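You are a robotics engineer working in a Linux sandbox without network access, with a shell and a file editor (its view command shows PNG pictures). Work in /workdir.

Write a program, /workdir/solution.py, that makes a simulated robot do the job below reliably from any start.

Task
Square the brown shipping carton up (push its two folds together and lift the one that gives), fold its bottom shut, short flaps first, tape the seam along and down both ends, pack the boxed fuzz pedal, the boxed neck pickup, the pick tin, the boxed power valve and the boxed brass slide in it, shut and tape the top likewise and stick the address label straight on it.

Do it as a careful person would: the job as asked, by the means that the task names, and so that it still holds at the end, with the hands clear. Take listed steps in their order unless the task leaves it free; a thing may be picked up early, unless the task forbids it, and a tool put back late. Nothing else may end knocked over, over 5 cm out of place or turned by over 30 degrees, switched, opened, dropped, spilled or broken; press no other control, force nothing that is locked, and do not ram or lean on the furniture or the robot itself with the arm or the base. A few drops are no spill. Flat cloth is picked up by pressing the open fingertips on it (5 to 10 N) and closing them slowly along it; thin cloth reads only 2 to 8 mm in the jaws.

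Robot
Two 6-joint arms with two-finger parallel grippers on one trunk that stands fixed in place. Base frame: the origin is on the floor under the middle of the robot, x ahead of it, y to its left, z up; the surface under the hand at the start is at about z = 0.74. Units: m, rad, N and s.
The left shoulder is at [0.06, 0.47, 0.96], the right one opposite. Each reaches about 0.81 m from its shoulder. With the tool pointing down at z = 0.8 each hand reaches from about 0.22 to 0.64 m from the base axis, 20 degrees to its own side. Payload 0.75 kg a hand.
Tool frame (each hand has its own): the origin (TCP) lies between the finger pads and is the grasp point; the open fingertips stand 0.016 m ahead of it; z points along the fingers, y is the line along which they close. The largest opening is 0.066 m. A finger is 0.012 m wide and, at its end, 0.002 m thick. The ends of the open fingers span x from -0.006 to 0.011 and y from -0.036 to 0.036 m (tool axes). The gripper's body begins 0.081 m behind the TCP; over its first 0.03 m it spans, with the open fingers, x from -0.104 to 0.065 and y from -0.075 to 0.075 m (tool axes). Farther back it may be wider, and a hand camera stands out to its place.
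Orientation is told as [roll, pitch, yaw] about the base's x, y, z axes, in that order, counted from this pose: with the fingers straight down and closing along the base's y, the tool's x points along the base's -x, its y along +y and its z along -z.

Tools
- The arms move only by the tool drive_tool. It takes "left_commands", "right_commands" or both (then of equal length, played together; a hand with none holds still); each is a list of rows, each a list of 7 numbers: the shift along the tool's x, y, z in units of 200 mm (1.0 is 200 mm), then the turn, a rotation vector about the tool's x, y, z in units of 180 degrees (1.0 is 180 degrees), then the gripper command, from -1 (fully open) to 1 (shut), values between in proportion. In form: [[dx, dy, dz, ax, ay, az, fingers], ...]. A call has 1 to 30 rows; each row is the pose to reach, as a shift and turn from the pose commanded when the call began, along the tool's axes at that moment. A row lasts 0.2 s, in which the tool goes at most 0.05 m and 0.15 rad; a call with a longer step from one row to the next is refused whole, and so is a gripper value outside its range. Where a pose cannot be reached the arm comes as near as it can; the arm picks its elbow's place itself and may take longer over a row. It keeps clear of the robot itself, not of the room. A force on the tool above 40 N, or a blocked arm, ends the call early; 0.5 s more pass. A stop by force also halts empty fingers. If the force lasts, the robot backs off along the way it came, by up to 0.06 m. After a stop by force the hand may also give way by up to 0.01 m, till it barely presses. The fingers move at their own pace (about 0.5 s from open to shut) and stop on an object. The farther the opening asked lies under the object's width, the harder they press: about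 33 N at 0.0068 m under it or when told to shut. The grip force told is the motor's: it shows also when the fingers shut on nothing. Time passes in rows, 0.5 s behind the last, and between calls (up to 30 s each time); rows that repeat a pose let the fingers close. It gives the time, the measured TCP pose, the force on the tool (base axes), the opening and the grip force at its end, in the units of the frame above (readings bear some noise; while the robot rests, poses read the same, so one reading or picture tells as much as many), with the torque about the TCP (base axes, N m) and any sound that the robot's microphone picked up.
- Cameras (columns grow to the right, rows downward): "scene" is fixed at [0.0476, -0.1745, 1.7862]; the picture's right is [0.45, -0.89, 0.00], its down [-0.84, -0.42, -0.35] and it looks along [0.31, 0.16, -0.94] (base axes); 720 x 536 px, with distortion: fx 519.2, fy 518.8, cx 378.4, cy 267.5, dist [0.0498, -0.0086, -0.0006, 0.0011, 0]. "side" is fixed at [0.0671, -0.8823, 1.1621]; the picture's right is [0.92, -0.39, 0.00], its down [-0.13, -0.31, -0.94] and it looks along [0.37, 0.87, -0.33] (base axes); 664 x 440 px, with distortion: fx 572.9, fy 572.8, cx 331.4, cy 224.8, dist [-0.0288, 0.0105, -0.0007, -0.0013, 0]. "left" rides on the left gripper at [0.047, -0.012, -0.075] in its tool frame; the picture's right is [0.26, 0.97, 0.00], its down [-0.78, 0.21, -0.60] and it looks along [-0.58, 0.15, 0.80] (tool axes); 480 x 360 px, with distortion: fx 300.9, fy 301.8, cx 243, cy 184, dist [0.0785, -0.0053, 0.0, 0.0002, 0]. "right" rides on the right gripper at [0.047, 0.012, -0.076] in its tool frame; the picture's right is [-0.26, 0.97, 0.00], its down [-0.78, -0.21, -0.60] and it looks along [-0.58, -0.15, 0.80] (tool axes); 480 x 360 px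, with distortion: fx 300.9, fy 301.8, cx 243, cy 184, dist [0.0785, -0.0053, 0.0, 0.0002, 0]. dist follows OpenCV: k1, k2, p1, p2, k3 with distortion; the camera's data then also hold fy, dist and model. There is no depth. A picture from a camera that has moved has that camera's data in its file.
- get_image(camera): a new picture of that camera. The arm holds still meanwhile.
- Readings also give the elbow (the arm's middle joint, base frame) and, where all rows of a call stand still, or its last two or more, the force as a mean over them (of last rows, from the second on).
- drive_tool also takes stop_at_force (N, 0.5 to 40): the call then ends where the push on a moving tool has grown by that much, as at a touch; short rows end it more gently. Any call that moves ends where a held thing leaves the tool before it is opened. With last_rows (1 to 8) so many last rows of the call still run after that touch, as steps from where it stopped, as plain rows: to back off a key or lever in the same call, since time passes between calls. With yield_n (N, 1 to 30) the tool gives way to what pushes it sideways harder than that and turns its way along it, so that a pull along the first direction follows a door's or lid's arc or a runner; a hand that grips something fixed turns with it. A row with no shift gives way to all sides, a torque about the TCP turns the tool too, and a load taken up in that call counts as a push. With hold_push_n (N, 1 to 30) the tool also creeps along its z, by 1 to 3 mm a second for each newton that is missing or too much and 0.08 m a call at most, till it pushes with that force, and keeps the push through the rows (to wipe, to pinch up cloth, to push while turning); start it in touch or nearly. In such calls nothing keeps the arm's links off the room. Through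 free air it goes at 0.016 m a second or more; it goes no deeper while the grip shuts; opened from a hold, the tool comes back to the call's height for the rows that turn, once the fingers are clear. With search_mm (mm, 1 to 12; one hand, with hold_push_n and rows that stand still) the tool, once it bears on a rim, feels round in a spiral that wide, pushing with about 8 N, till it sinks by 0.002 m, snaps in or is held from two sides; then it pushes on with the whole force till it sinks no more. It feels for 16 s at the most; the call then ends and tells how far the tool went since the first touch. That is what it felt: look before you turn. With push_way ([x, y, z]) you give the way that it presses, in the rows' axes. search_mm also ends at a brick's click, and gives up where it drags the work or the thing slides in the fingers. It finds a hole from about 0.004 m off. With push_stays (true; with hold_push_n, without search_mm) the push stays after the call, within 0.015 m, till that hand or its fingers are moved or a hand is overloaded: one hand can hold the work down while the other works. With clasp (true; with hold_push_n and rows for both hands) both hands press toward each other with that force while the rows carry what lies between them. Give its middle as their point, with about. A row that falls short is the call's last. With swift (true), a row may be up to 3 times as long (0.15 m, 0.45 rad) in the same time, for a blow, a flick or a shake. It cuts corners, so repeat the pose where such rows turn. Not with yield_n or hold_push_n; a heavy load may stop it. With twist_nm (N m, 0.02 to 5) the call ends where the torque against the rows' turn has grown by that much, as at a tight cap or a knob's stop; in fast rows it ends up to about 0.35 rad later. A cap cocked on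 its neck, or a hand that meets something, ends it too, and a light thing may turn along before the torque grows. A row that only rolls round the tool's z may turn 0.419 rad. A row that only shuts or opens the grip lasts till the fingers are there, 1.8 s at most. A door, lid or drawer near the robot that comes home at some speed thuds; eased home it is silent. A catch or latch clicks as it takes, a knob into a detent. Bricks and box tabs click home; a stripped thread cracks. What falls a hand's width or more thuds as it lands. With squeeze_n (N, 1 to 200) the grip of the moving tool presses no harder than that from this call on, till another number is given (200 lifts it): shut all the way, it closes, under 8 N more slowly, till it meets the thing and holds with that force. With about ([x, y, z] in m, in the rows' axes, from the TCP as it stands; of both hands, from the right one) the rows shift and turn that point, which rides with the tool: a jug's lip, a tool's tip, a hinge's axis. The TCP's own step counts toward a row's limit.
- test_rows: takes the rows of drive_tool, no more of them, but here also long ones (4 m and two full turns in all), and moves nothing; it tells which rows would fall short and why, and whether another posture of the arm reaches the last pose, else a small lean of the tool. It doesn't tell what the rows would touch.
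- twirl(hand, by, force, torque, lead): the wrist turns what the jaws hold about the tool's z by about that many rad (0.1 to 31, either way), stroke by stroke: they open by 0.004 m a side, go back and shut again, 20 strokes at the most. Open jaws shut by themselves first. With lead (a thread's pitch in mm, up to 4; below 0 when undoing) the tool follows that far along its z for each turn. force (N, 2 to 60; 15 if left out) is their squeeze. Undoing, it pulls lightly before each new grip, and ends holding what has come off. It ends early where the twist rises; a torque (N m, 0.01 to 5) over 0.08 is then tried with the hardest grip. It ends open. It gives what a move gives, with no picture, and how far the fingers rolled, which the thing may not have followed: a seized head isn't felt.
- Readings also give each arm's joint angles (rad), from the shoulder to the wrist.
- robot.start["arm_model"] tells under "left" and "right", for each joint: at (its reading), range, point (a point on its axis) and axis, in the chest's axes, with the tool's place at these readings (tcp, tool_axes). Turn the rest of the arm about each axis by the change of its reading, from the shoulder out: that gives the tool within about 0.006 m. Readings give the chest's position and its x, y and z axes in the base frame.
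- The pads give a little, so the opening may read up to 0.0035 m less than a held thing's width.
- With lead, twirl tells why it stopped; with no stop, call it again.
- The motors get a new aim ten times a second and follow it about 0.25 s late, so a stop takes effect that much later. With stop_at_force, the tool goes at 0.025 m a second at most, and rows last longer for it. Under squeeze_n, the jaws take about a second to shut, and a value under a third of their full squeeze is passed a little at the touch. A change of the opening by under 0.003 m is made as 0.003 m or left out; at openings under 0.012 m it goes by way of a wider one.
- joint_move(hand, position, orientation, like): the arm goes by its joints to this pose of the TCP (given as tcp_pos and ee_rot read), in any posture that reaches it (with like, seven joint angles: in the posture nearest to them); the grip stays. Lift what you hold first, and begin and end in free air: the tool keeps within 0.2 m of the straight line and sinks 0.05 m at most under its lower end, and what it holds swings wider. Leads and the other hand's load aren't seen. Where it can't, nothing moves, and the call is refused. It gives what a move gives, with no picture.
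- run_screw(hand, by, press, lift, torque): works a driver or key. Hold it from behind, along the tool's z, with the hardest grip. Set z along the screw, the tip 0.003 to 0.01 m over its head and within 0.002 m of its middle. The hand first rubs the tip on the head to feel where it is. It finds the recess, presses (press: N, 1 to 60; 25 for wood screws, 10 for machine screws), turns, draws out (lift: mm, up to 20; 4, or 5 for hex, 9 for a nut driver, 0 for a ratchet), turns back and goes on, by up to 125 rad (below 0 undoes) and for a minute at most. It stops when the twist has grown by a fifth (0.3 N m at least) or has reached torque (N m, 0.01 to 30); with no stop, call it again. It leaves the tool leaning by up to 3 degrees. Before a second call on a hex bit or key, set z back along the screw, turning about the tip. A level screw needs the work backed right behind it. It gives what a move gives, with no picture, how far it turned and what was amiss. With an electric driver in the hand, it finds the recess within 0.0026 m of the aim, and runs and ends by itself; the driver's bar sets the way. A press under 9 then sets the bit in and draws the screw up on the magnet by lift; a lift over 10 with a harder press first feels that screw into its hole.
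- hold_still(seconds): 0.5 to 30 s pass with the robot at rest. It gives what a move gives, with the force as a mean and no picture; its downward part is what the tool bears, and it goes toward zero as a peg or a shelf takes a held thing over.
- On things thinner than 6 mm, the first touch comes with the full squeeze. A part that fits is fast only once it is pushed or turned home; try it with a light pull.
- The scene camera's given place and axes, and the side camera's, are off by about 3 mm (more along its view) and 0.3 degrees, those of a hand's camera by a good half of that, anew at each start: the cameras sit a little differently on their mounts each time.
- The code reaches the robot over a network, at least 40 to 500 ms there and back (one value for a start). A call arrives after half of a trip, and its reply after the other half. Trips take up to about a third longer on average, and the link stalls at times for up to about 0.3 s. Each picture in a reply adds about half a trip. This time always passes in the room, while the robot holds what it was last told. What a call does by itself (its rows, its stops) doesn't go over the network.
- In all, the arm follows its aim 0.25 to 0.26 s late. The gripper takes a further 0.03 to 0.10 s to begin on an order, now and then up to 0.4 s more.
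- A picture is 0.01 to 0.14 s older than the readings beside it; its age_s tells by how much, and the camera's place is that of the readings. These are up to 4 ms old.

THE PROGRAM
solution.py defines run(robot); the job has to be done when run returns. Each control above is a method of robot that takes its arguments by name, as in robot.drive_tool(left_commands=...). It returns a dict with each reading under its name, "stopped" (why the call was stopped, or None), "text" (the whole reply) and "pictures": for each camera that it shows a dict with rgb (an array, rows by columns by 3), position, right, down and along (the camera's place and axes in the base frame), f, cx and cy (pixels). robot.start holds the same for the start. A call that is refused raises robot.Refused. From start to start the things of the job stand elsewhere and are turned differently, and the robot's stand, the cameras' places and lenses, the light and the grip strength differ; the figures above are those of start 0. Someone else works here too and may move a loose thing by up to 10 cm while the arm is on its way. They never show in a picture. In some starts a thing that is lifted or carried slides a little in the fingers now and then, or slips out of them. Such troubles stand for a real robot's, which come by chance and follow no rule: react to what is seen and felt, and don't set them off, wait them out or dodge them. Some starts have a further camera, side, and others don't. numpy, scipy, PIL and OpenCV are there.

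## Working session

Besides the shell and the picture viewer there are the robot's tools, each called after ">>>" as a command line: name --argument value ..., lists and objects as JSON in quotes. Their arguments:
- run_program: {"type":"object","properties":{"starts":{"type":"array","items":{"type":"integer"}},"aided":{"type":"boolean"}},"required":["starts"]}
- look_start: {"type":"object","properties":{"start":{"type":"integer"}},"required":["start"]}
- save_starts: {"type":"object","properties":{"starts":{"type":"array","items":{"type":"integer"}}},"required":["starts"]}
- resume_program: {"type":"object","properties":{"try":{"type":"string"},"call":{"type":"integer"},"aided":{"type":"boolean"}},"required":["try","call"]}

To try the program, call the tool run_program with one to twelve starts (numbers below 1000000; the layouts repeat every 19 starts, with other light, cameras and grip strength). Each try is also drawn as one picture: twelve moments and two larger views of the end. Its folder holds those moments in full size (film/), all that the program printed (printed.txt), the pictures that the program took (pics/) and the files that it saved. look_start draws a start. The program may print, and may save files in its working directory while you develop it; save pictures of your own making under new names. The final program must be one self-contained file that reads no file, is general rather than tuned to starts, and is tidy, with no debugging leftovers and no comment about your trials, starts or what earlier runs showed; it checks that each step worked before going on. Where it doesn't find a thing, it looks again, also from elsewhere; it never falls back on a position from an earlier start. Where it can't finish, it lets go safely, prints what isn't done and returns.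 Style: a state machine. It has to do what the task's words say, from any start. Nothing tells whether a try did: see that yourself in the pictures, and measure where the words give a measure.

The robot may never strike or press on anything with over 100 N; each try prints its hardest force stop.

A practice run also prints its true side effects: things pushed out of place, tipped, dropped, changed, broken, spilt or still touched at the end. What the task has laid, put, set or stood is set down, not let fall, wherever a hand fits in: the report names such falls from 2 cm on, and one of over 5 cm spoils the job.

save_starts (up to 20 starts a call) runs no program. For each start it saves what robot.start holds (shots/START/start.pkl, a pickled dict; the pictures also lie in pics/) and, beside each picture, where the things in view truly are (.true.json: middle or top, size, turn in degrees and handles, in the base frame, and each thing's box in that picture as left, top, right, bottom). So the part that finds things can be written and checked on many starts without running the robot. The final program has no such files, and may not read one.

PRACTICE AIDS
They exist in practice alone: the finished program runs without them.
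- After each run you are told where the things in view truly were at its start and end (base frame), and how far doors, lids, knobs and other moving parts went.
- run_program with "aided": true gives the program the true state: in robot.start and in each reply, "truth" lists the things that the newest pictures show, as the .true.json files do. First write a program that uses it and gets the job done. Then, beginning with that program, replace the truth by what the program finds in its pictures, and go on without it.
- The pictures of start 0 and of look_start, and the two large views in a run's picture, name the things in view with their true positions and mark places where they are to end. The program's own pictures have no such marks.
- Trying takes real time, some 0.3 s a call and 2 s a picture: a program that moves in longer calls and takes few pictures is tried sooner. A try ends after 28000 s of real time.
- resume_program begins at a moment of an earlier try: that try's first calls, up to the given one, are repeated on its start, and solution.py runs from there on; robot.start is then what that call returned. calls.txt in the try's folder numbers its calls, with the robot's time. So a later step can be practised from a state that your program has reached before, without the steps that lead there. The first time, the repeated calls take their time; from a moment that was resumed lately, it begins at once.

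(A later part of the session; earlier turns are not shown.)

```bash
cd /workdir; cat src/c_view.py src/d_calib.py src/e_things.py src/f_sight.py src/g_poses.py src/i_run.py
```

```text
# ---------------------------------------------------------------- cameras

class View:
    """A picture with its camera's calibrated pose."""

    def __init__(self, picture, camera, body):
        self.camera = camera
        self.rgb = np.ascontiguousarray(picture["rgb"])
        self.focal = vec(picture["f"], picture.get("fy", picture["f"]))
        self.centre = vec(picture["cx"], picture["cy"])
        self.dist = np.array(picture.get("dist", np.zeros(5)), float)
        self.given = camera_pose(picture)
        if camera in SIDES:
            arm = body.arms[camera]
            self.on_tool, self.opening = arm.camera, arm.opening
            self.q = arm.solve(self.given @ inv(arm.camera), arm.q)[0]
        self.place(body)

    def place(self, body):
        if self.camera in SIDES:
            arm = body.arms[self.camera]
            self.pose = arm.forward(self.q + arm.offset) @ self.on_tool @ arm.mount
        else:
            self.pose = self.given @ body.scene_fix if self.camera == "scene" else self.given

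    def project(self, points):
        local = apply(inv(self.pose), points)
        depth = np.maximum(local[..., 2], 1e-3)
        x, y = np.clip(local[..., 0] / depth, -2, 2), np.clip(local[..., 1] / depth, -2, 2)
        k1, k2, p1, p2, _ = self.dist
        r = x * x + y * y
        scale = 1 + k1 * r + k2 * r * r
        bent = np.stack([x * scale + 2 * p1 * x * y + p2 * (r + 2 * x * x),
                         y * scale + p1 * (r + 2 * y * y) + 2 * p2 * x * y], -1)
        return bent * self.focal + self.centre

    def local_rays(self, pixels):
        plain = ((np.asarray(pixels, float) - self.centre) / self.focal).reshape(-1, 1, 2)
        plain = cv2.undistortPoints(plain, np.eye(3), self.dist).reshape(-1, 2)
        return unit(np.c_[plain, np.ones(len(plain))])

    def on_level(self, pixels, height):
        rays = self.local_rays(pixels) @ self.pose[:3, :3].T
        return self.pose[:3, 3] + rays * (height - self.pose[2, 3]) / rays[:, 2:]

    def inside(self, pixels, margin=2):
        size = np.array(self.rgb.shape[1::-1])
        return ((pixels >= margin) & (pixels <= size - 1 - margin)).all(-1)

    def free(self):
        """Mask of the pixels that the hand's own fingers leave free."""
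        mask = np.full(self.rgb.shape[:2], 255, np.uint8)
        if self.camera in SIDES:
            to_base = self.pose @ inv(self.on_tool)
            for sign in (1, -1):
                outline = [(x, sign * (self.opening / 2 + y), z)
                           for z, xs, ys in ((0.017, (-0.005, 0.01), (-0.001, 0.004)),
                                             (-0.01, (-0.013, 0.018), (0, 0.012)),
                                             (-0.05, (-0.026, 0.03), (0.002, 0.025)))
                           for x in xs for y in ys]
                hull = cv2.convexHull(self.project(apply(to_base, outline)).astype(np.int32))
                cv2.fillConvexPoly(mask, hull, 0)
            mask = cv2.erode(mask, np.ones((11, 11), np.uint8))
        return mask

    def sample(self, points, image=None):
        """The picture's values at a grid of points."""
        pixels = self.project(points).astype(np.float32)
        return cv2.remap(self.rgb if image is None else image, pixels[..., 0], pixels[..., 1], cv2.INTER_LINEAR)


def level_grid(xs, ys, height):
    x, y = np.meshgrid(xs, ys, indexing="ij")
    return np.stack([x, y, np.full_like(x, height)], -1)


# ---------------------------------------------------------------- calibration

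def features(view):
    """SIFT rays and descriptors, of the picture itself and of its view from straight above."""
    grey = cv2.createCLAHE(2.0, (4, 4)).apply(cv2.cvtColor(view.rgb, cv2.COLOR_RGB2GRAY))
    sift = cv2.SIFT_create(700, contrastThreshold=0.025, enable_precise_upscale=True)
    grid = level_grid(np.arange(0.15, 0.85, 0.0012), np.arange(-0.65, 0.7, 0.0012), TABLE + 0.03)
    mask = cv2.erode(view.sample(grid, view.free()), np.ones((5, 5), np.uint8))
    found = []
    for image, free, rectified in ((grey, view.free(), False), (view.sample(grid, grey), mask, True)):
        keys, descriptors = sift.detectAndCompute(image, free)
        if len(keys) < 2:
            found.append((np.zeros((0, 3)), np.zeros((0, 128), np.float32)))
            continue
        pixels = np.array([key.pt for key in keys])
        if rectified:
            pixels = view.project(grid[0, 0] + 0.0012 * np.c_[pixels[:, ::-1], np.zeros(len(keys))])
        found.append((view.local_rays(pixels), np.sqrt(descriptors / descriptors.sum(1, keepdims=True))))
    return found


def crossing(origin_a, ray_a, origin_b, ray_b):
    """Where two rays pass each other, how far they miss, and their lengths up to there."""
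    normal, base = np.cross(ray_a, ray_b), origin_b - origin_a
    square = np.maximum((normal ** 2).sum(-1), 1e-6)
    far_a = (np.cross(base, ray_b) * normal).sum(-1) / square
    far_b = (np.cross(base, ray_a) * normal).sum(-1) / square
    point = (origin_a + ray_a * far_a[:, None] + origin_b + ray_b * far_b[:, None]) / 2
    return point, (base * normal).sum(-1) / np.sqrt(square), far_a, far_b


def match_views(views):
    """Pairs of rays from two views that show the same spot of the bench."""
    found = [features(view) for view in views]
    pairs = []
    for (i, a), (j, b) in itertools.combinations(enumerate(views), 2):
        for (rays_a, desc_a), (rays_b, desc_b) in zip(found[i], found[j]):
            if min(len(rays_a), len(rays_b)) < 2:
                continue
            distance = np.sqrt(np.maximum(2 - 2 * desc_a @ desc_b.T, 0))
            two = np.partition(distance, 1, axis=1)[:, :2]
            best = distance.argmin(1)
            keep = (two[:, 0] < 0.82 * two[:, 1]) & (distance.argmin(0)[best] == np.arange(len(best)))
            ra, rb = rays_a[keep], rays_b[best[keep]]
            wa, wb = ra @ a.pose[:3, :3].T, rb @ b.pose[:3, :3].T
            point, miss, far_a, far_b = crossing(a.pose[:3, 3], wa, b.pose[:3, 3], wb)
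            good = ((np.abs(miss) < 0.06) & (np.minimum(far_a, far_b) > 0.1) & ((wa * wb).sum(1) < 0.99)
                    & (np.abs(point - (0.5, 0, 0.85)) < (0.4, 0.8, 0.22)).all(1))
            pairs += [(i, j, *u, *v) for u, v in zip(ra[good][:40], rb[good][:40])]
    return np.array(pairs).reshape(-1, 8)


def nudge(values):
    return frame(values[:3], rot(values[3:]))


def calibrate(body, views):
    """Finds the joints' zero errors and the cameras' mounting errors from overlapping pictures."""
    pairs = match_views(views)
    first, second = pairs[:, 0].astype(int), pairs[:, 1].astype(int)
    per_arm = [1.8 * DEG] * 6 + [0.0012] * 3 + [0.2 * DEG] * 3
    spread = np.array(per_arm * 2 + [0.0025, 0.0025, 0.004] + [0.3 * DEG] * 3)

    def misses(scaled):
        values = scaled * spread
        for arm, own in zip(body.arms.values(), (values[:12], values[12:24])):
            arm.offset, arm.mount = own[:6], nudge(own[6:])
        body.scene_fix = nudge(values[24:])
        for view in views:
            view.place(body)
        poses = np.array([view.pose for view in views])
        a, b = poses[first], poses[second]
        _, miss, far_a, far_b = crossing(a[:, :3, 3], np.einsum("nij,nj->ni", a[:, :3, :3], pairs[:, 2:5]),
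                                         b[:, :3, 3], np.einsum("nij,nj->ni", b[:, :3, :3], pairs[:, 5:]))
        return miss / np.hypot(np.clip(far_a, 0.2, 0.6), np.clip(far_b, 0.2, 0.6))

    before = {side: arm.offset.copy() for side, arm in body.arms.items()}
    scaled = np.zeros(len(spread))
    for scale in (0.03, 0.015, 0.008, 0.004, 0.003, 0.003):
        weight = 0.35 / scale / np.sqrt(1 + (misses(scaled) / scale) ** 4)
        scaled = least_squares(lambda s: np.r_[weight * misses(s), s], scaled, max_nfev=3, diff_step=1e-4).x
    agreed = np.abs(misses(scaled)) < 0.006
    for side, arm in body.arms.items():
        arm.aim_q = arm.aim_q + arm.offset - before[side]
    cameras = np.array([view.camera for view in views])
    return {name: int((agreed & ((cameras[first] == name) | (cameras[second] == name))).sum())
            for name in (*SIDES, "scene")}



# ---------------------------------------------------------------- the things of the job
# A carton's frame has x across it (away from the robot), y along its seam (to the left) and z up.
# It lies on the bench under the middle of a lying carton, and at the rim of a standing one.
# Stances: lying as an open "tube" (flat at rack 0), "bottom" up, on its "side" with the bottom shut, "top" up.
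# Rack is the angle between the walls; flaps tells how far the near, far, left and right one are folded in (degrees).

Carton = collections.namedtuple("Carton", "stance pose rack flaps", defaults=(90, (0, 0, 0, 0)))

LONG, WIDE, DEEP = 0.102, 0.072, 0.051      # half sizes, to the middle of the board
FLAP, BOARD = 0.07, 0.002
LEVELS = {"tube": TABLE, "bottom": TABLE + 2 * DEEP + FLAP, "side": TABLE, "top": TABLE + BOARD + 2 * DEEP}
GOODS = {"pickup": (0.092, 0.044, 0.030), "slide": (0.070, 0.030, 0.030), "pedal": (0.105, 0.054, 0.048),
         "valve": (0.088, 0.036, 0.036), "tin": (0.062, 0.046, 0.020)}
LABEL, FEEDER_TOP = (0.09, 0.06), 0.815
ROLLER, ROLLER_RADIUS = vec(0.1415, -0.049, 0), 0.012       # in the frame of the lying tape gun, x to its nose


class Sight:
    def __init__(self, body):
        self.body = body


# ---------------------------------------------------------------- hand poses, in the frames of the things

def leaning(toward, lean, closing, point=(0, 0, 0)):
    """A hand with its fingertips at a point and its wrist leaning by some degrees toward a side."""
    return tool(np.array(point, float), -Z * np.cos(lean * DEG) - toward * np.sin(lean * DEG), closing, TIP)


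def touching(hand, normal):
    """Moves a hand off a face so far that the rim of its fingertips just touches."""
    return shifted(hand, normal * (np.abs(normal @ hand[:3, :3]) @ (0.006, 0.002, 0)))


def flap_point(hinge, outward, angle, radius, lift=0.0):
    """A point on the outer face of a flap that is folded in by some degrees, and the normal there."""
    cos, sin = np.cos(angle * DEG), np.sin(angle * DEG)
    normal = outward * cos + Z * sin
    return hinge + radius * (Z * cos - outward * sin) + normal * (BOARD + lift), normal


def at_fold(y, z, lean, opening=0.0):
    """A hand whose right fingertip is at a fold of the flat carton."""
    hand = leaning(Y, lean, Y, (0, y, z))
    return shifted(hand, hand[:3, 1] * opening / 2)


def on_short_flap(sign, angle, radius, lift=0.0):
    point, normal = flap_point(vec(0.008, sign * LONG, -0.004), sign * Y, angle, radius, lift)
    return touching(leaning(sign * Y, 30, Y, point), normal)


def inside_long_flap(sign, angle, lift=0.0):
    """The left (1) or right (-1) hand on the inner face of the far or near long flap."""
    point, normal = flap_point(sign * WIDE * X, sign * X, angle, 0.058, -2 * BOARD - lift)
    return touching(leaning(sign * Y, 33, -sign * X, point), -normal)


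def straddling(angle, height, back=0.0, aside=0.0):
    """The left hand astride the near long flap, with its inner finger on the short flap."""
    hand = touching(leaning(Y, 35, -X, (-WIDE, 0.068, height)), Z)
    return turned(hand, Y * angle * DEG, vec(-WIDE, 0, -BOARD)) @ frame((0, aside, -back))


def on_near_flap(angle, lift=0.0, y=-0.05):
    """The right hand forking the edge of the near long flap."""
    point = (-WIDE - BOARD + 0.068 * np.sin(angle * DEG), y, 0.058 * np.cos(angle * DEG) + BOARD + lift)
    return touching(leaning(-Y, 30, X, point), Z)


def on_far_flap(angle, lift=0.0, y=-0.05):
    """The right hand forking the edge of the far long flap."""
    point, _ = flap_point(vec(WIDE, y, 0), X, angle, 0.057)
    overhang = max(0, -0.013 * np.sin(angle * DEG))
    return touching(leaning(-Y, 35, X, point + (overhang - 0.014, 0, lift)), Z)


def at_corners(carton, diagonal, wide=0.0, back=0.0):
    """Both hands, 0.04 m open, round two opposite upright edges of a standing carton."""
    hands = []
    for sign in (1, -1):
        out = sign * unit(diagonal * carton[:3, 0] + carton[:3, 1])
        corner = apply(carton, (sign * diagonal * (WIDE + BOARD), sign * (LONG + BOARD), -0.022))
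        hand = leaning(unit(out / 2 + sign * Y), 25, diagonal * sign * np.cross(Z, out), corner + out * (wide - 0.015))
        hands.append(hand @ frame((0, 0, -back)))
    return hands


def prongs(point, roll, out=0.0, tilt=17):
    """Both hands with their open fingertips on the carton's ends."""
    hands = []
    for sign in (1, -1):
        hand = touching(leaning(sign * Y, 90 - tilt, sign * X, point + sign * Y * (LONG + BOARD + out)), sign * Y)
        hands.append(turned(hand, Y * roll * DEG, point))
    return hands


GUN_GRIP = leaning(-X, 2, -Y, (-0.043, -0.018, -0.028))        # the fingertips against the rear of its side plate


def taping(y, z, pitch, cant=0.0):
    """The right hand with the gun's roller in the plane of the seam and its nose pitched down."""
    nose = -Z * np.sin(pitch * DEG) - Y * np.cos(pitch * DEG)
    axes = rot(Y * cant * DEG) @ np.column_stack([nose, np.cross(-X, nose), -X])
    return frame(vec(0, y, z) - axes @ ROLLER, axes) @ GUN_GRIP


def at_label(y, z, pitch, opening=0.0):
    """The right hand from the side at the label's free end, its lower fingertip at y and z."""
    hand = tool(vec(-0.034, y, z), vec(-0.05, np.cos(pitch * DEG), -np.sin(pitch * DEG)), Z, TIP)
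    return shifted(hand, hand[:3, 1] * opening / 2)


def under_label(angle, opening):
    """The same hand with the label's edge on its lower finger, the label tipped about its other edge."""
    edge = vec(1 - 2 * np.cos(angle * DEG), 2 * np.sin(angle * DEG)) * LABEL[1] / 2
    return at_label(*(edge + 0.016 * vec(np.cos(42 * DEG), -np.sin(42 * DEG))), 42, opening)


def run(robot):
    job = Job(robot)
    state = job.survey
    while state:
        state = state()
```

```bash
cd /workdir; sed -n 1,260p src/h_job.py
```

```text
# ---------------------------------------------------------------- the job

LOOK_ROUND = [(0.34, -0.69, 2.46, 0.05, 1.23, -0.14), (-0.04, -0.39, 2.25, 0.02, 1.01, -1.54),
              (0.36, 0.27, 1.58, 0.19, 1.40, -1.08), (0.69, 0.16, 1.85, -0.58, 0.58, -0.18),
              (0.64, 0.21, 1.73, 0.55, 0.67, 0.37), (0.79, 0.23, 1.62, -0.13, 0.88, 0.36),
              (1.15, -0.07, 2.02, -0.27, 1.49, 1.00), (1.09, -0.05, 1.94, -0.29, 1.02, 2.39),
              (0.93, -0.33, 2.17, -0.02, 1.04, 1.65)]
TAPING_YAW = 65 * DEG
# The force (N) between the folds at each angle (degrees) of the opening carton.
SQUARING = ((2, 8), (4, 15), (7, 17), (11, 17), (16, 14), (23, 11), (32, 8), (45, 6), (60, 5), (75, 4), (90, 4))
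# Where each of the goods goes in the carton: across, along, and on which other one.
PACKING = {"pickup": (-0.026, 0.040, None), "slide": (-0.024, -0.050, None), "pedal": (0.031, 0.025, None),
           "valve": (-0.028, 0.040, "pickup"), "tin": (0.028, 0.025, "pedal")}


def down(**forces):
    return {side: -Z * force for side, force in forces.items()}


class Job:
    """The state machine: each state does one step and returns the next state."""

    def __init__(self, robot):
        self.body = Body(robot)
        self.left, self.right = self.body.left, self.body.right
        self.sight = Sight(self.body)
        self.to_pack, self.taped, self.labelled = list(PACKING), set(), False
        self.tray = self.spots = self.carton = self.expected = self.gun = None

    def expect(self, stance, pose, **shape):
        self.expected = Carton(stance, flat_frame(*pose[:2, 3], LEVELS[stance], yaw_of(pose)), **shape)
        return self.inspect

    def placed(self, spot, across=0.02, along=0.02, turn=10):
        miss = inv(self.spots[spot]) @ self.carton.pose
        return abs(miss[0, 3]) < across and abs(miss[1, 3]) < along and abs(yaw_of(miss)) < turn * DEG

    def watch(self):
        """Brings both hands up to where their cameras look at the carton from either side."""
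        target = np.minimum(self.expected.pose[:3, 3], (0.45, 9, 0.86))
        self.body.swing(*(arm.peering(leaning(arm.sign * Y, 25, arm.sign * X), target, 0.47 - (target[2] - TABLE) / 5)
                          for arm in (self.left, self.right)), openings=dict(left=OPENING, right=OPENING))

    def survey(self):
        """Looks round to calibrate the arms, and lays out the work spots between the tray and the tape gun."""
        body = self.body
        body.swing(*(leaning(Y, 0, Y, (0.27, sign * 0.58, 1.06)) for sign in (1, -1)),
                   openings=dict(left=OPENING, right=OPENING))
        views = [body.look("scene")]
        for angles in LOOK_ROUND:
            body.swing(vec(*angles), vec(*angles))
            views += [body.look(side) for side in SIDES]
        self.agreed = calibrate(body, views)
        self.tray, self.gun = self.sight.tray(views), self.sight.gun(None)
        x, y = self.tray[:2, 3]
        middle = max(0.38, x - 0.06), np.clip(0, y - 0.375, y - 0.255), TABLE
        self.spots = {"flat": flat_frame(max(0.325, x - 0.09), y - 0.305, TABLE, 0),
                      "bottom": flat_frame(*middle, 0), "taping": flat_frame(*middle, TAPING_YAW),
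                      "top": flat_frame(max(0.335, x - 0.11), min(0.06, y - 0.23), TABLE, 0)}
        return self.expect("tube", flat_frame(x, y - 0.325, TABLE, 0), rack=2)

    def inspect(self):
        """Looks at the carton and goes on with the step that it is ready for."""
        self.watch()
        self.carton = self.expected = self.sight.carton(self.expected, self.carton)
        stance, _, rack, (near, far, left, right) = self.carton
        if stance == "tube":
            if rack > 68:
                return self.stand_up
            return self.square if rack > 10 or self.placed("flat", 0.015, 0.005, 3) else self.centre
        if stance == "side":
            return self.set_upright
        if stance in self.taped and min(near, far) > 78:
            if stance == "top":
                return None if self.labelled else self.label
            return self.lay_down if self.placed("bottom") else self.turn_back
        if min(near, far) > 30:
            return self.tape if self.placed("taping", 0.015, 0.015, 6) else self.turn_to_tape
        if not self.placed(stance) or abs(rack - 90) > 5.5:
            return self.true_up
        if stance == "top" and self.to_pack:
            return self.pack if max(near, far) < -22 else self.spread
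        return self.fold_long if near > 36 and min(left, right) > 75 else self.fold_short

    # ------------------------------------------------------------ erecting

    def centre(self):
        """Slides the flat carton to the middle between the tray and the tape gun."""
        body, flat, goal = self.body, self.carton.pose, self.spots["flat"]

        def on_top(carton, lift=0.0):
            return [leaning(sign * Y, 24, Y, apply(carton, (0, sign * 0.115, 0.009 + lift))) for sign in (1, -1)]

        body.swing(*on_top(flat, 0.09), openings=dict(left=0, right=0))
        body.both(on_top(flat, 0.02), free=True)
        body.both(on_top(flat), speed=0.05, rows=4, pushes=down(left=4, right=4))
        body.both(*(on_top(blend(flat, goal, t)) for t in (0.25, 0.5, 0.75, 1)), speed=0.08,
                  pushes=down(left=4, right=4))
        body.both(on_top(goal, 0.02), on_top(goal, 0.09), free=True)
        return self.expect("tube", goal, rack=2)

    def square(self):
        """Pushes the folds together, lifts the right one, and leans the tube over so that it stays square."""
        body, start = self.body, self.carton.rack if self.carton.rack > 6 else 2
        flat = self.carton.pose @ frame((np.clip(self.gun[0, 3] - 0.042 - self.carton.pose[0, 3], -0.035, 0), 0, 0))
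        along, fork = flat[:3, 1], 0.026
        half, rise = LONG + 0.07 * np.cos(start * DEG), 0.14 * np.sin(start * DEG) - 0.005

        def hands(y_left, z_left, y_right, z_right, opening=0.0, lean=22):
            return flat @ at_fold(y_left, z_left, lean), flat @ at_fold(y_right, z_right, -15, opening)

        def apart(by, z):
            return hands(half + by, z, -half - by, z + rise)

        body.swing(*apart(0.01, 0.12), openings=dict(left=0, right=0))
        body.both(apart(0.01, 0.06), free=True)
        body.both(apart(0.01, 0.012), speed=0.1, free=True)
        body.both(apart(0.01, -0.003), speed=0.03)
        low = self.left.tip[2] - TABLE + 0.0025
        high = self.right.tip[2] - TABLE + 0.0078 if start == 2 else rise + 0.005
        body.both(hands(half + 0.01, low + 0.004, -half - 0.01, high + 0.012), speed=0.05, free=True)
        body.both(hands(half + 0.008, low + 0.003, -half - 0.007, high + 0.008, fork), speed=0.05, free=True,
                  openings=dict(right=fork))
        body.both(hands(half + 0.007, low, -half - 0.006, high, fork), speed=0.02, free=True)
        body.settle(0.0007)
        fork = self.right.opening
        body.both(hands(half - 0.002, low, -half + 0.006, high, fork), speed=0.02)
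        y_left = apply(inv(flat), self.left.tip)[1]
        y_right = apply(inv(flat) @ self.right.pose, (0, -fork / 2, TIP))[1]
        for angle, force in SQUARING:
            if angle < start:
                continue
            cos, sin = np.cos(angle * DEG), np.sin(angle * DEG)
            inward, downward = unit(vec(0.2 + 0.14 * cos, 0.14 * sin)) * force
            closed = np.cos(start * DEG) - cos
            body.both(hands(y_left - 0.12 * closed, low + np.interp(angle, (7, 32), (0, 0.004)),
                            y_right + 0.02 * closed, high - rise + 0.14 * sin - 0.005,
                            fork, np.interp(angle, (55, 88), (22, 43))), speed=0.08, rows=3,
                      pushes=dict(left=-along * inward, right=along * inward - Z * downward))
        top = flat @ at_fold(y_right + 0.02 * closed, high - rise + 0.139, 4, fork)
        body.line(right=top, rows=5, pushes=dict(right=along - Z * 7))
        body.line(left=[shifted(self.left.aim, along * 0.02 + Z * 0.03), shifted(self.left.aim, along * 0.09 + Z * 0.2)],
                  free=True)

        def over(angle):
            hand = turned(top, flat[:3, 0] * (angle - 88) * DEG / 2, apply(top, Z * TIP))
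            return shifted(hand, 0.14 * (along * (np.cos(88 * DEG) - np.cos(angle * DEG)) + Z * (np.sin(angle * DEG) - 1)))

        body.line(right=[over(94), over(100)], speed=0.06, pushes=dict(right=along * 2 - Z * 3))
        body.line(right=[over(angle) for angle in range(106, 137, 6)], speed=0.06, pushes=dict(right=along * 2 - Z * 3))
        body.line(right=[shifted(self.right.pose, Z * 0.03 - along * 0.02),
                         shifted(self.right.pose, Z * 0.09 - along * 0.1)], speed=0.05)
        return self.expect("tube", self.carton.pose @ frame((0, y_left - 0.12 * closed - LONG - 0.016, 0)), rack=79)

    def tip_over(self, core, outline, point, opening, roll, turn, goal):
        """Clasps the carton by its ends, gives it a quarter turn about its seam and sets it down at a goal."""
        body = self.body

        def hands(pose, out=0.0, lift=0.0):
            return [shifted(pose @ hand, Z * lift) for hand in prongs(point, roll, out)]

        def tipped(share):
            pose = blend(core, goal, share) @ frame(axes=rot(Y * turn * DEG * share))
            return shifted(pose, Z * (TABLE - apply(pose, outline)[:, 2].min()))

        def squeeze(pose, force):
            return dict(left=-pose[:3, 1] * force, right=pose[:3, 1] * force)

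        body.swing(*(arm.posture(hand, -1) for arm, hand in zip((self.left, self.right), hands(core, 0.09, 0.2))),
                   openings=dict(left=opening, right=opening))
        body.both(hands(core, 0.045, 0.1), free=True)
        body.both(hands(core, 0.022), free=True)
        body.settle()
        body.both(hands(core), speed=0.03, pushes=squeeze(core, 2))
        body.both(hands(core), rows=3, pushes=squeeze(core, 6))
        body.both(*(hands(tipped(share), lift=0.015) for share in np.linspace(0, 1, 7)), pushes=squeeze(goal, 6))
        body.both(hands(tipped(1), lift=-0.002), speed=0.04, pushes=squeeze(goal, 6))
        body.both(hands(tipped(1), 0.02), speed=0.05, free=True)
        body.both(hands(tipped(1), 0.04, 0.03), hands(tipped(1), 0.09, 0.18), free=True)

    def stand_up(self):
        """Stands the squared tube on its top flaps."""
        core = self.carton.pose @ frame((0, -0.03 / np.tan(self.carton.rack * DEG), WIDE + BOARD))
        outline = [(x * (DEEP + FLAP), 0, z * (WIDE + BOARD)) for x in (1, -1) for z in (1, -1)]
        self.tip_over(core, outline, vec(0, 0, 0.036), OPENING, -45, 90, self.spots["bottom"])
        return self.expect("bottom", self.spots["bottom"], rack=87)

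    def lay_down(self):
        """Lays the carton on its side, the taped bottom toward the robot."""
        outline = [(x * (WIDE + BOARD), 0, z) for x in (1, -1) for z in (DEEP + BOARD, -DEEP - FLAP)]
        self.tip_over(self.carton.pose @ frame((0, 0, -DEEP)), outline, vec(0.039, 0, 0), OPENING, 45, -90,
                      self.spots["bottom"])
        return self.expect("side", self.spots["bottom"])

    def set_upright(self):
        outline = [(x, 0, z * (WIDE + BOARD)) for x in (-DEEP - BOARD, DEEP + FLAP) for z in (1, -1)]
        self.tip_over(self.carton.pose @ frame((0, 0, WIDE + BOARD)), outline, vec(0.033, 0, 0.047), 0.044, 60, -90,
                      self.spots["top"])
        return self.expect("top", self.spots["top"])

    def turn(self, spot, diagonal=1, squeeze=0.001):
        """Brings the standing carton to a spot by two of its upright edges."""
        body, stand = self.body, self.carton.pose
        goal = shifted(self.spots[spot], Z * (stand[2, 3] - TABLE))
        wide = 0.025 + 0.05 * abs(np.cos(self.carton.rack * DEG))
        body.swing(*at_corners(stand, diagonal, wide, 0.07), openings=dict(left=0.04, right=0.04))
        body.both(at_corners(stand, diagonal, wide), free=True)
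        body.settle()
        body.both(at_corners(stand, diagonal, -squeeze), speed=0.05)
        body.both(*(at_corners(blend(stand, goal, share), diagonal, -squeeze) for share in np.linspace(0, 1, 9)[1:]),
                  speed=0.12)
        body.both(at_corners(goal, diagonal, 0.02), at_corners(goal, diagonal, 0.02, 0.09), free=True)
        return self.expect(self.carton.stance, goal, flaps=self.carton.flaps)

    def true_up(self):
        """Squares the standing carton by its long diagonal and sets it straight."""
        if self.carton.rack < 87 and abs(yaw_of(self.carton.pose)) < 30 * DEG:
            return self.turn(self.carton.stance, -1, 0.005)
        return self.turn(self.carton.stance)

    def turn_to_tape(self):
        return self.turn("taping")

    def turn_back(self):
        return self.turn("bottom")

    # ------------------------------------------------------------ closing

    def move(self, left=(), right=(), **options):
        """Takes the hands through poses given in the carton's frame."""
        self.body.line(*([self.carton.pose @ hand for hand in path] or None for path in (left, right)), **options)

    def fold_short(self):
        """Folds the short flaps in, and the near long flap over them to keep them down."""
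        body, move, (stance, stand, _, (near, far, *shorts)) = self.body, self.move, self.carton
        most, start = 120 if stance == "bottom" else 105, max(0, min(shorts) - 5)

        def short_flaps(angle, radius, lift=0.0):
            return [stand @ on_short_flap(sign, angle, radius, lift) for sign in (1, -1)]

        body.swing(*(shifted(hand, Z * 0.05) for hand in short_flaps(start, 0.055, 0.08)), openings=dict(left=0, right=0))
        body.both(short_flaps(start, 0.055, 0.03), free=True)
        body.settle()
        body.both(*(short_flaps(angle, 0.055 - angle / 8000) for angle in np.linspace(start, most, 9)), speed=0.08,
                  pushes=down(left=3, right=3))
        move([on_short_flap(1, 90, 0.045, 0.002), on_short_flap(1, 55, 0.05, 0.02)],
             [on_short_flap(-1, most - 12, 0.042)], speed=0.12, pushes=down(right=3))

        aside, roll = max(0, FLAP * np.sin(-near * DEG) - 0.007), np.clip(near, 0, 30)
        move([shifted(on_short_flap(1, 55, 0.05, 0.02), Y * 0.06), shifted(straddling(roll, 0.05, 0, aside), Y * 0.07),
              straddling(roll, 0.045 - aside / 6, 0, aside)], openings=dict(left=0.03), free=True)
        body.settle(sides=["left"])
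        if aside:
            move([straddling(0, 0.048)], speed=0.06)
        move([straddling(roll, -0.007)], speed=0.06, pushes=down(left=4))
        move([straddling(max(roll, 12), -0.007), straddling(max(roll, 25), -0.007)], speed=0.08, rows=3,
             openings=dict(left=[0.02, 0.014]), pushes=down(left=4))
        move([straddling(30, -0.006)], rows=5, openings=dict(left=0), pushes=down(left=4), squeeze_n=20)
```

```bash
cd /workdir; sed -n 260,489p src/h_job.py
```

```text
        move([straddling(30, -0.006)], rows=5, openings=dict(left=0), pushes=down(left=4), squeeze_n=20)
        move([straddling(40, -0.006), straddling(52, -0.006)], speed=0.08, pushes=down(left=4))

        move(right=[on_short_flap(-1, 90, 0.042, 0.01), shifted(on_short_flap(-1, 90, 0.042, 0.07), -Y * 0.03),
                    on_near_flap(46, 0.05, -0.1), on_near_flap(46, 0.035)], openings=dict(right=0.032), free=True)
        self.fork_near_flap(46)
        move([straddling(50, -0.006, aside=0.006)], rows=4, openings=dict(left=0.02))
        move([straddling(50, -0.006, 0.02, 0.005)], speed=0.03)
        move([straddling(50, -0.006, 0.09, 0.003)], speed=0.06)
        move(right=[on_near_flap(angle, -0.003) for angle in (60, 70, 80, 92)], speed=0.06, pushes=down(right=8))
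        body.line(shifted(self.left.aim, Z * 0.04 + Y * 0.04),
                  [stand @ on_near_flap(70), stand @ on_near_flap(50, 0.005), stand @ on_near_flap(50, 0.06, -0.12)],
                  speed=0.08, openings=dict(right=0.02), free=True)
        return self.expect(stance, stand, flaps=(50, far, 88, 88))

    def fork_near_flap(self, angle):
        """Sets the right hand's fingers down on both sides of the near flap's edge, firmly enough to hold it."""
        self.body.settle(sides=["right"])
        self.move(right=[on_near_flap(angle, 0.003)], speed=0.05)
        self.move(right=[on_near_flap(angle + 3, -0.002)], rows=4, openings=dict(right=0.014), pushes=down(right=6))
        self.body.bear(self.right, -Z * 6)

    def fold_long(self):
        """Holds the near long flap down and folds the far one in."""
        body, move, (stance, stand, _, (near, far, *_)) = self.body, self.move, self.carton
        across, holding = stand[:3, 0], touching(leaning(Y, 25, Y, (-0.035, 0.045, 0)), Z)
        body.swing(stand @ shifted(holding, (0, 0.07, 0.1)), stand @ on_near_flap(near, 0.06, -0.12),
                   openings=dict(left=0, right=0.032))
        move(right=[on_near_flap(near, 0.035)], free=True)
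        self.fork_near_flap(near)
        move(right=[on_near_flap(angle, -0.003) for angle in np.linspace(near, 92, 5)[1:]], speed=0.06,
             pushes=down(right=8))
        move([shifted(holding, Z * 0.04)], free=True)
        body.settle(sides=["left"])
        move([holding], speed=0.06, pushes=down(left=8))
        body.line(right=[shifted(self.right.aim, Z * 0.09), stand @ on_far_flap(far - 8, 0.04),
                         stand @ on_far_flap(far - 8, 0.03)], openings=dict(right=0.05), free=True)
        body.settle(sides=["right"])
        move(right=[on_far_flap(far - 8)], speed=0.06)
        body.fingers(self.right, 0.028, rows=1)
        for angles, push in ((np.linspace(far, 30, 4), -across * 4), ((45, 60), -across * 3 - Z * 4), ((75, 92), -Z * 8)):
            move(right=[on_far_flap(angle) for angle in angles], speed=0.06, pushes=dict(right=push))
        move([shifted(holding, by) for by in ((-0.01, 0, 0.03), (-0.03, 0, 0.06), (0, 0.1, 0.1))],
             [on_far_flap(60, 0.003), on_far_flap(40, 0.02), on_far_flap(40, 0.06, -0.14)], speed=0.1, free=True)
        return self.expect(stance, stand, flaps=(51, 44, 88, 88))

    def take_gun(self):
        """Grips the handle with the fingertips on the bench and against the side plate, so that it cannot droop."""
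        body, arm = self.body, self.right
        body.swing(right=arm.peering(self.gun @ GUN_GRIP, apply(self.gun, (0, 0, 0)), 0.3))
        self.gun = self.sight.gun(self.gun)

        def grip(ahead, lift):
            return self.gun @ shifted(GUN_GRIP, (ahead, 0, lift))

        body.swing(right=grip(-0.009, 0.08), openings=dict(right=0.04))
        body.settle(sides=["right"])
        body.line(right=grip(-0.009, 0.01), speed=0.08, free=True)
        body.line(right=grip(-0.009, -0.002), speed=0.03, pushes=down(right=3), openings=dict(right=0.034))
        lift = arm.tip[2] - apply(grip(0, 0), Z * TIP)[2] + 0.0015
        body.line(right=grip(-0.009, lift), rows=2)
        body.line(right=grip(0.005, lift), speed=0.03, pushes=dict(right=self.gun[:3, 0] * 2))
        body.fingers(arm, 0, rows=5, squeeze_n=200)
        arm.carry(4.0, apply(inv(GUN_GRIP), (0.02, 0, 0)), apply(inv(GUN_GRIP), ROLLER))
        body.line(right=[grip(0.005, 0.01), grip(0.025, 0.04), grip(0.025, 0.3)], speed=0.12, holding=True)

    def return_gun(self):
        body, grip = self.body, self.gun @ GUN_GRIP
        body.swing(right=shifted(grip, (0.025, 0, 0.3)))
        body.line(right=[shifted(grip, (0.025, 0, 0.04)), shifted(grip, (0.003, 0, 0.02))], speed=0.12, holding=True)
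        self.right.carry()
        body.line(right=grip, speed=0.04, rows=5)
        body.fingers(self.right, 0.04, rows=4)
        body.line(right=[shifted(grip, (-0.006, 0, 0.01)), shifted(grip, Z * 0.2)], speed=0.1, free=True)

    def tape(self):
        """Holds the flaps shut and runs the gun up the far end, along the seam and down the near end."""
        body, stand = self.body, self.carton.pose
        along = stand[:3, 1]
        end, top = LONG + 0.0015 + ROLLER_RADIUS, 0.0015 + ROLLER_RADIUS
        astride = stand @ touching(leaning(Y, 42, X, (0, 0.075, 0)), Z)
        beside = stand @ touching(leaning(X, 38, Y, (0.057, 0.02, 0)), Z)
        body.swing(left=[shifted(astride, Z * 0.14 + along * 0.03), shifted(astride, Z * 0.07)],
                   openings=dict(left=OPENING))
        body.settle(sides=["left"])
        body.line(left=[shifted(astride, Z * 0.04), astride], speed=0.06, openings=dict(left=[OPENING, 0.04]),
                  pushes=down(left=8))
        self.take_gun()

        def roll(*places, push=Z * 0, speed=0.05, **options):
            body.line(right=[stand @ taping(*place) for place in places], pushes=dict(right=stand[:3, :3] @ push),
                      holding=True, speed=speed, **options)

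        def lay(place, normal, way):
            """Presses the next stretch of tape on, harder and farther on till it is heard to come off the roll."""
            self.stretches += 1
            for force, on in ((4.5, 0), (5.5, 0.008), (7, 0.014), (8, -0.01), (10, 0.01)):
                if body.sounds.count("rip") >= self.stretches:
                    return
                roll(np.add(place, np.r_[way[1:] * on, 0, 0]), push=way * 1.5 - normal * force, rows=3)
            if body.sounds.count("rip") < self.stretches:
                raise Trouble("the tape does not take")

        ready = shifted(stand @ taping(-0.14, 0.06 + LEVELS["bottom"] - stand[2, 3], 88), -stand[:3, 0] * 0.1)
        body.swing(right=self.right.posture(ready, -1))
        self.sight.held_gun(self.right.pose @ inv(GUN_GRIP))
        roll((-0.14, 0.02, 88), (-0.135, -0.045, 88), speed=0.12)
        body.sounds, self.stretches = [], 0
        for z in (-0.045, -0.015):
            lay((-end, z, 88, 0), -Y, Z)
        roll((-end - 0.004, 0, 88), (-end, top + 0.004, 86), (-0.1, top + 0.005, 85))
        for y in (-0.089, -0.059, -0.03, 0):
            lay((y, top, 75 - 100 * y, 0), Z, Y)
        body.line(left=shifted(astride, Z * 0.03 + along * 0.02), speed=0.06)
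        body.swing(left=[shifted(astride, Z * 0.07 + along * 0.06 + stand[:3, 0] * 0.1),
                         shifted(beside, Z * 0.04 + stand[:3, 0] * 0.03)])
        body.line(left=shifted(beside, Z * 0.015), free=True)
        body.settle(sides=["left"])
        body.line(left=beside, speed=0.05, pushes=down(left=10))
        for y in (0.03, 0.059, 0.089):
            lay((y, top, 75 - 300 * y, 0), Z, Y)
        roll((0.1, top + 0.005, 42), (end + 0.002, top, 36), (end + 0.006, -0.008, 33, 8))
        for z in (-0.015, -0.043):
            lay((end, z, 33, 8), Y, -Z)
        roll((0.14, -0.035, 35, 8), (0.15, 0.03, 45), (0.15, 0.1, 55), speed=0.1)
        body.line(left=[shifted(beside, Z * 0.04), shifted(beside, Z * 0.12 + stand[:3, 0] * 0.18)], free=True)
        roll((0.15, 0.1 + LEVELS["bottom"] - stand[2, 3], 55), speed=0.1)
        self.return_gun()
        self.taped.add(self.carton.stance)
        return self.expect(self.carton.stance, stand, flaps=(90, 90, 90, 90))

    # ------------------------------------------------------------ packing

    def spread(self):
        """Bends the long top flaps outward, so that a hand fits in."""
        body, stand = self.body, self.carton.pose

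        def flaps(angle, lift=0.0):
            return [stand @ inside_long_flap(sign, angle, lift) for sign in (1, -1)]

        body.swing(*(shifted(hand, Z * 0.06) for hand in flaps(0, 0.02)), openings=dict(left=0, right=0))
        body.both(flaps(0, 0.02), free=True)
        body.settle()
        body.both(*(flaps(-angle) for angle in np.linspace(0, 80, 7)), speed=0.08, pushes=down(left=3, right=3))
        body.both(flaps(-55), flaps(-30, 0.005), [shifted(hand, Z * 0.08) for hand in flaps(-20, 0.01)], speed=0.1,
                  free=True)
        return self.expect("top", stand, flaps=(-38, -38, 0, 0))

    def pack(self):
        """Takes the next of the goods from the tray and sets it down in the carton."""
        body, arm, stand = self.body, self.left, self.carton.pose
        name = self.to_pack[0]
        length, width, height = GOODS[name]
        x, y, under = PACKING[name]
        floor = TABLE + 0.006 + (GOODS[under][2] if under else 0)
        place = stand @ frame((x, y, floor + height - LEVELS["top"]))
        grip = leaning(-np.sign(y) * Y, (abs(y) - 0.025) / 0.11 / DEG, np.sign(y) * X, (0, 0, -0.014))
        good = self.sight.good(name, self.tray)
        hands = [good @ flat_frame(0, 0, 0, yaw * DEG) @ grip for yaw in (90, -90)]
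        postures = [arm.posture(hand) for hand in hands]
        hand = hands[int(np.argmax([-9 if q is None else min(arm.slack(q), 0.3) - 0.05 * abs(q[5]) for q in postures]))]
        if hand[0, 3] < 0.28 and abs(hand[0, 1]) > 0.7:
            hand = turned(hand, Y * 8 * DEG, apply(hand, Z * TIP))
        wide = min(OPENING, width + 0.018)
        body.swing(left=arm.peering(hand, good[:3, 3], 0.19))
        hand = self.sight.good(name, good, True) @ inv(good) @ hand
        body.line(left=shifted(hand, Z * 0.04), openings=dict(left=wide), free=True)
        body.settle(sides=["left"])
        body.line(left=hand, speed=0.08, free=True)
        body.settle(sides=["left"])
        body.fingers(arm, 0, rows=6, squeeze_n=12)
        body.line(left=shifted(hand, Z * 0.08), holding=True)
        tilt = np.sign(x) * (0 if under else 9) * DEG
        hand = shifted(place @ frame(axes=rot(-Y * tilt)) @ grip, Z * (0.003 + abs(tilt) * width / 2))
        above = place @ shifted(turned(grip, -X * 8 * DEG, Z * 0), (-x / 2, 0, LEVELS["top"] + FLAP + 0.015 - floor))
        body.swing(left=[shifted(above, Y * 0.2), above])
        body.line(left=shifted(hand, Z * 0.05), holding=True, free=True)
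        body.line(left=hand, speed=0.06, holding=True)
        body.fingers(arm, min(OPENING, width + 0.009), rows=4)
        body.line(left=[shifted(hand, Z * 0.05), above], speed=0.1)
        self.to_pack.pop(0)
        return self.inspect

    # ------------------------------------------------------------ labelling

    def label(self):
        """Takes the label from the feeder by its free corner and sticks it on the near flap."""
        body, stand = self.body, self.carton.pose
        x, y = self.tray[:2, 3]
        label = self.sight.label(flat_frame(x - 0.068, y - 0.722, FEEDER_TOP, 0))
        beside = label @ shifted(under_label(0, 0.036), -Y * 0.022)
        body.swing(right=[shifted(beside, Z * 0.13), shifted(beside, Z * 0.05 - Y * 0.04)])
        label = self.sight.label(label)
        beside = label @ shifted(under_label(0, 0.036), -Y * 0.022)
        body.line(right=[shifted(beside, Z * 0.03), beside], speed=0.06, free=True, openings=dict(right=0.036))
        body.settle(sides=["right"])
        body.line(right=label @ under_label(0, 0.036), speed=0.03)
        body.line(right=[label @ under_label(8, 0.028), label @ under_label(15, 0.02)], speed=0.03, rows=4,
                  openings=dict(right=[0.028, 0.02]))
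        body.line(right=label @ under_label(20, 0), rows=5, openings=dict(right=[0]), squeeze_n=200)
        body.line(right=[label @ under_label(42, 0), shifted(label @ under_label(42, 0), Z * 0.1)], speed=0.06,
                  holding=True)
        place = stand @ flat_frame(-0.036, 0, 0.001, -90 * DEG)
        hand = place @ at_label(-0.014, 0.003, 10)
        body.line(right=[shifted(blend(self.right.aim, hand, 0.5), Z * 0.1), shifted(hand, Z * 0.04)], holding=True,
                  free=True)
        body.settle(sides=["right"])
        seen = self.sight.held_label(shifted(place, Z * 0.037))
        hand = place @ inv(flat_frame(*seen[:2, 3], place[2, 3] + 0.04, yaw_of(seen))) @ self.right.aim

        def thumbs(along, lift=0.0):
            toward = vec(-0.6, 0.8, 0)
            return place @ touching(leaning(toward, 30, np.cross(toward, Z), (along, 0, lift)), Z)

        body.swing(left=[shifted(thumbs(0.015, 0.12), Y * 0.08)], openings=dict(left=0.04))
        body.line(right=shifted(hand, Z * 0.02), speed=0.05, free=True, holding=True)
        body.settle(sides=["right"])
        body.line(right=hand, speed=0.03, holding=True)
        body.line(left=thumbs(0.015, 0.025), free=True)
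        body.settle(sides=["left"])
        body.line(left=thumbs(0.015), speed=0.04, pushes=down(left=7))
        body.line(right=shifted(hand, Z * 0.007), rows=4, openings=dict(right=[0.016]))
        body.line(right=shifted(self.right.aim, -place[:3, 1] * 0.035), speed=0.03)
        body.line(right=shifted(self.right.aim, Z * 0.12 - place[:3, 1] * 0.05), free=True)
        for along in (-0.005, -0.025, -0.042, 0.028, 0.042):
            body.line(left=[shifted(self.left.aim, Z * 0.015), thumbs(along, 0.015)], speed=0.08)
            body.line(left=thumbs(along), speed=0.05, rows=3, pushes=down(left=7))
        body.line(left=[shifted(self.left.aim, Z * 0.03), shifted(self.left.aim, Z * 0.1 + Y * 0.08)], speed=0.08)
        self.labelled = True
        return self.inspect
```

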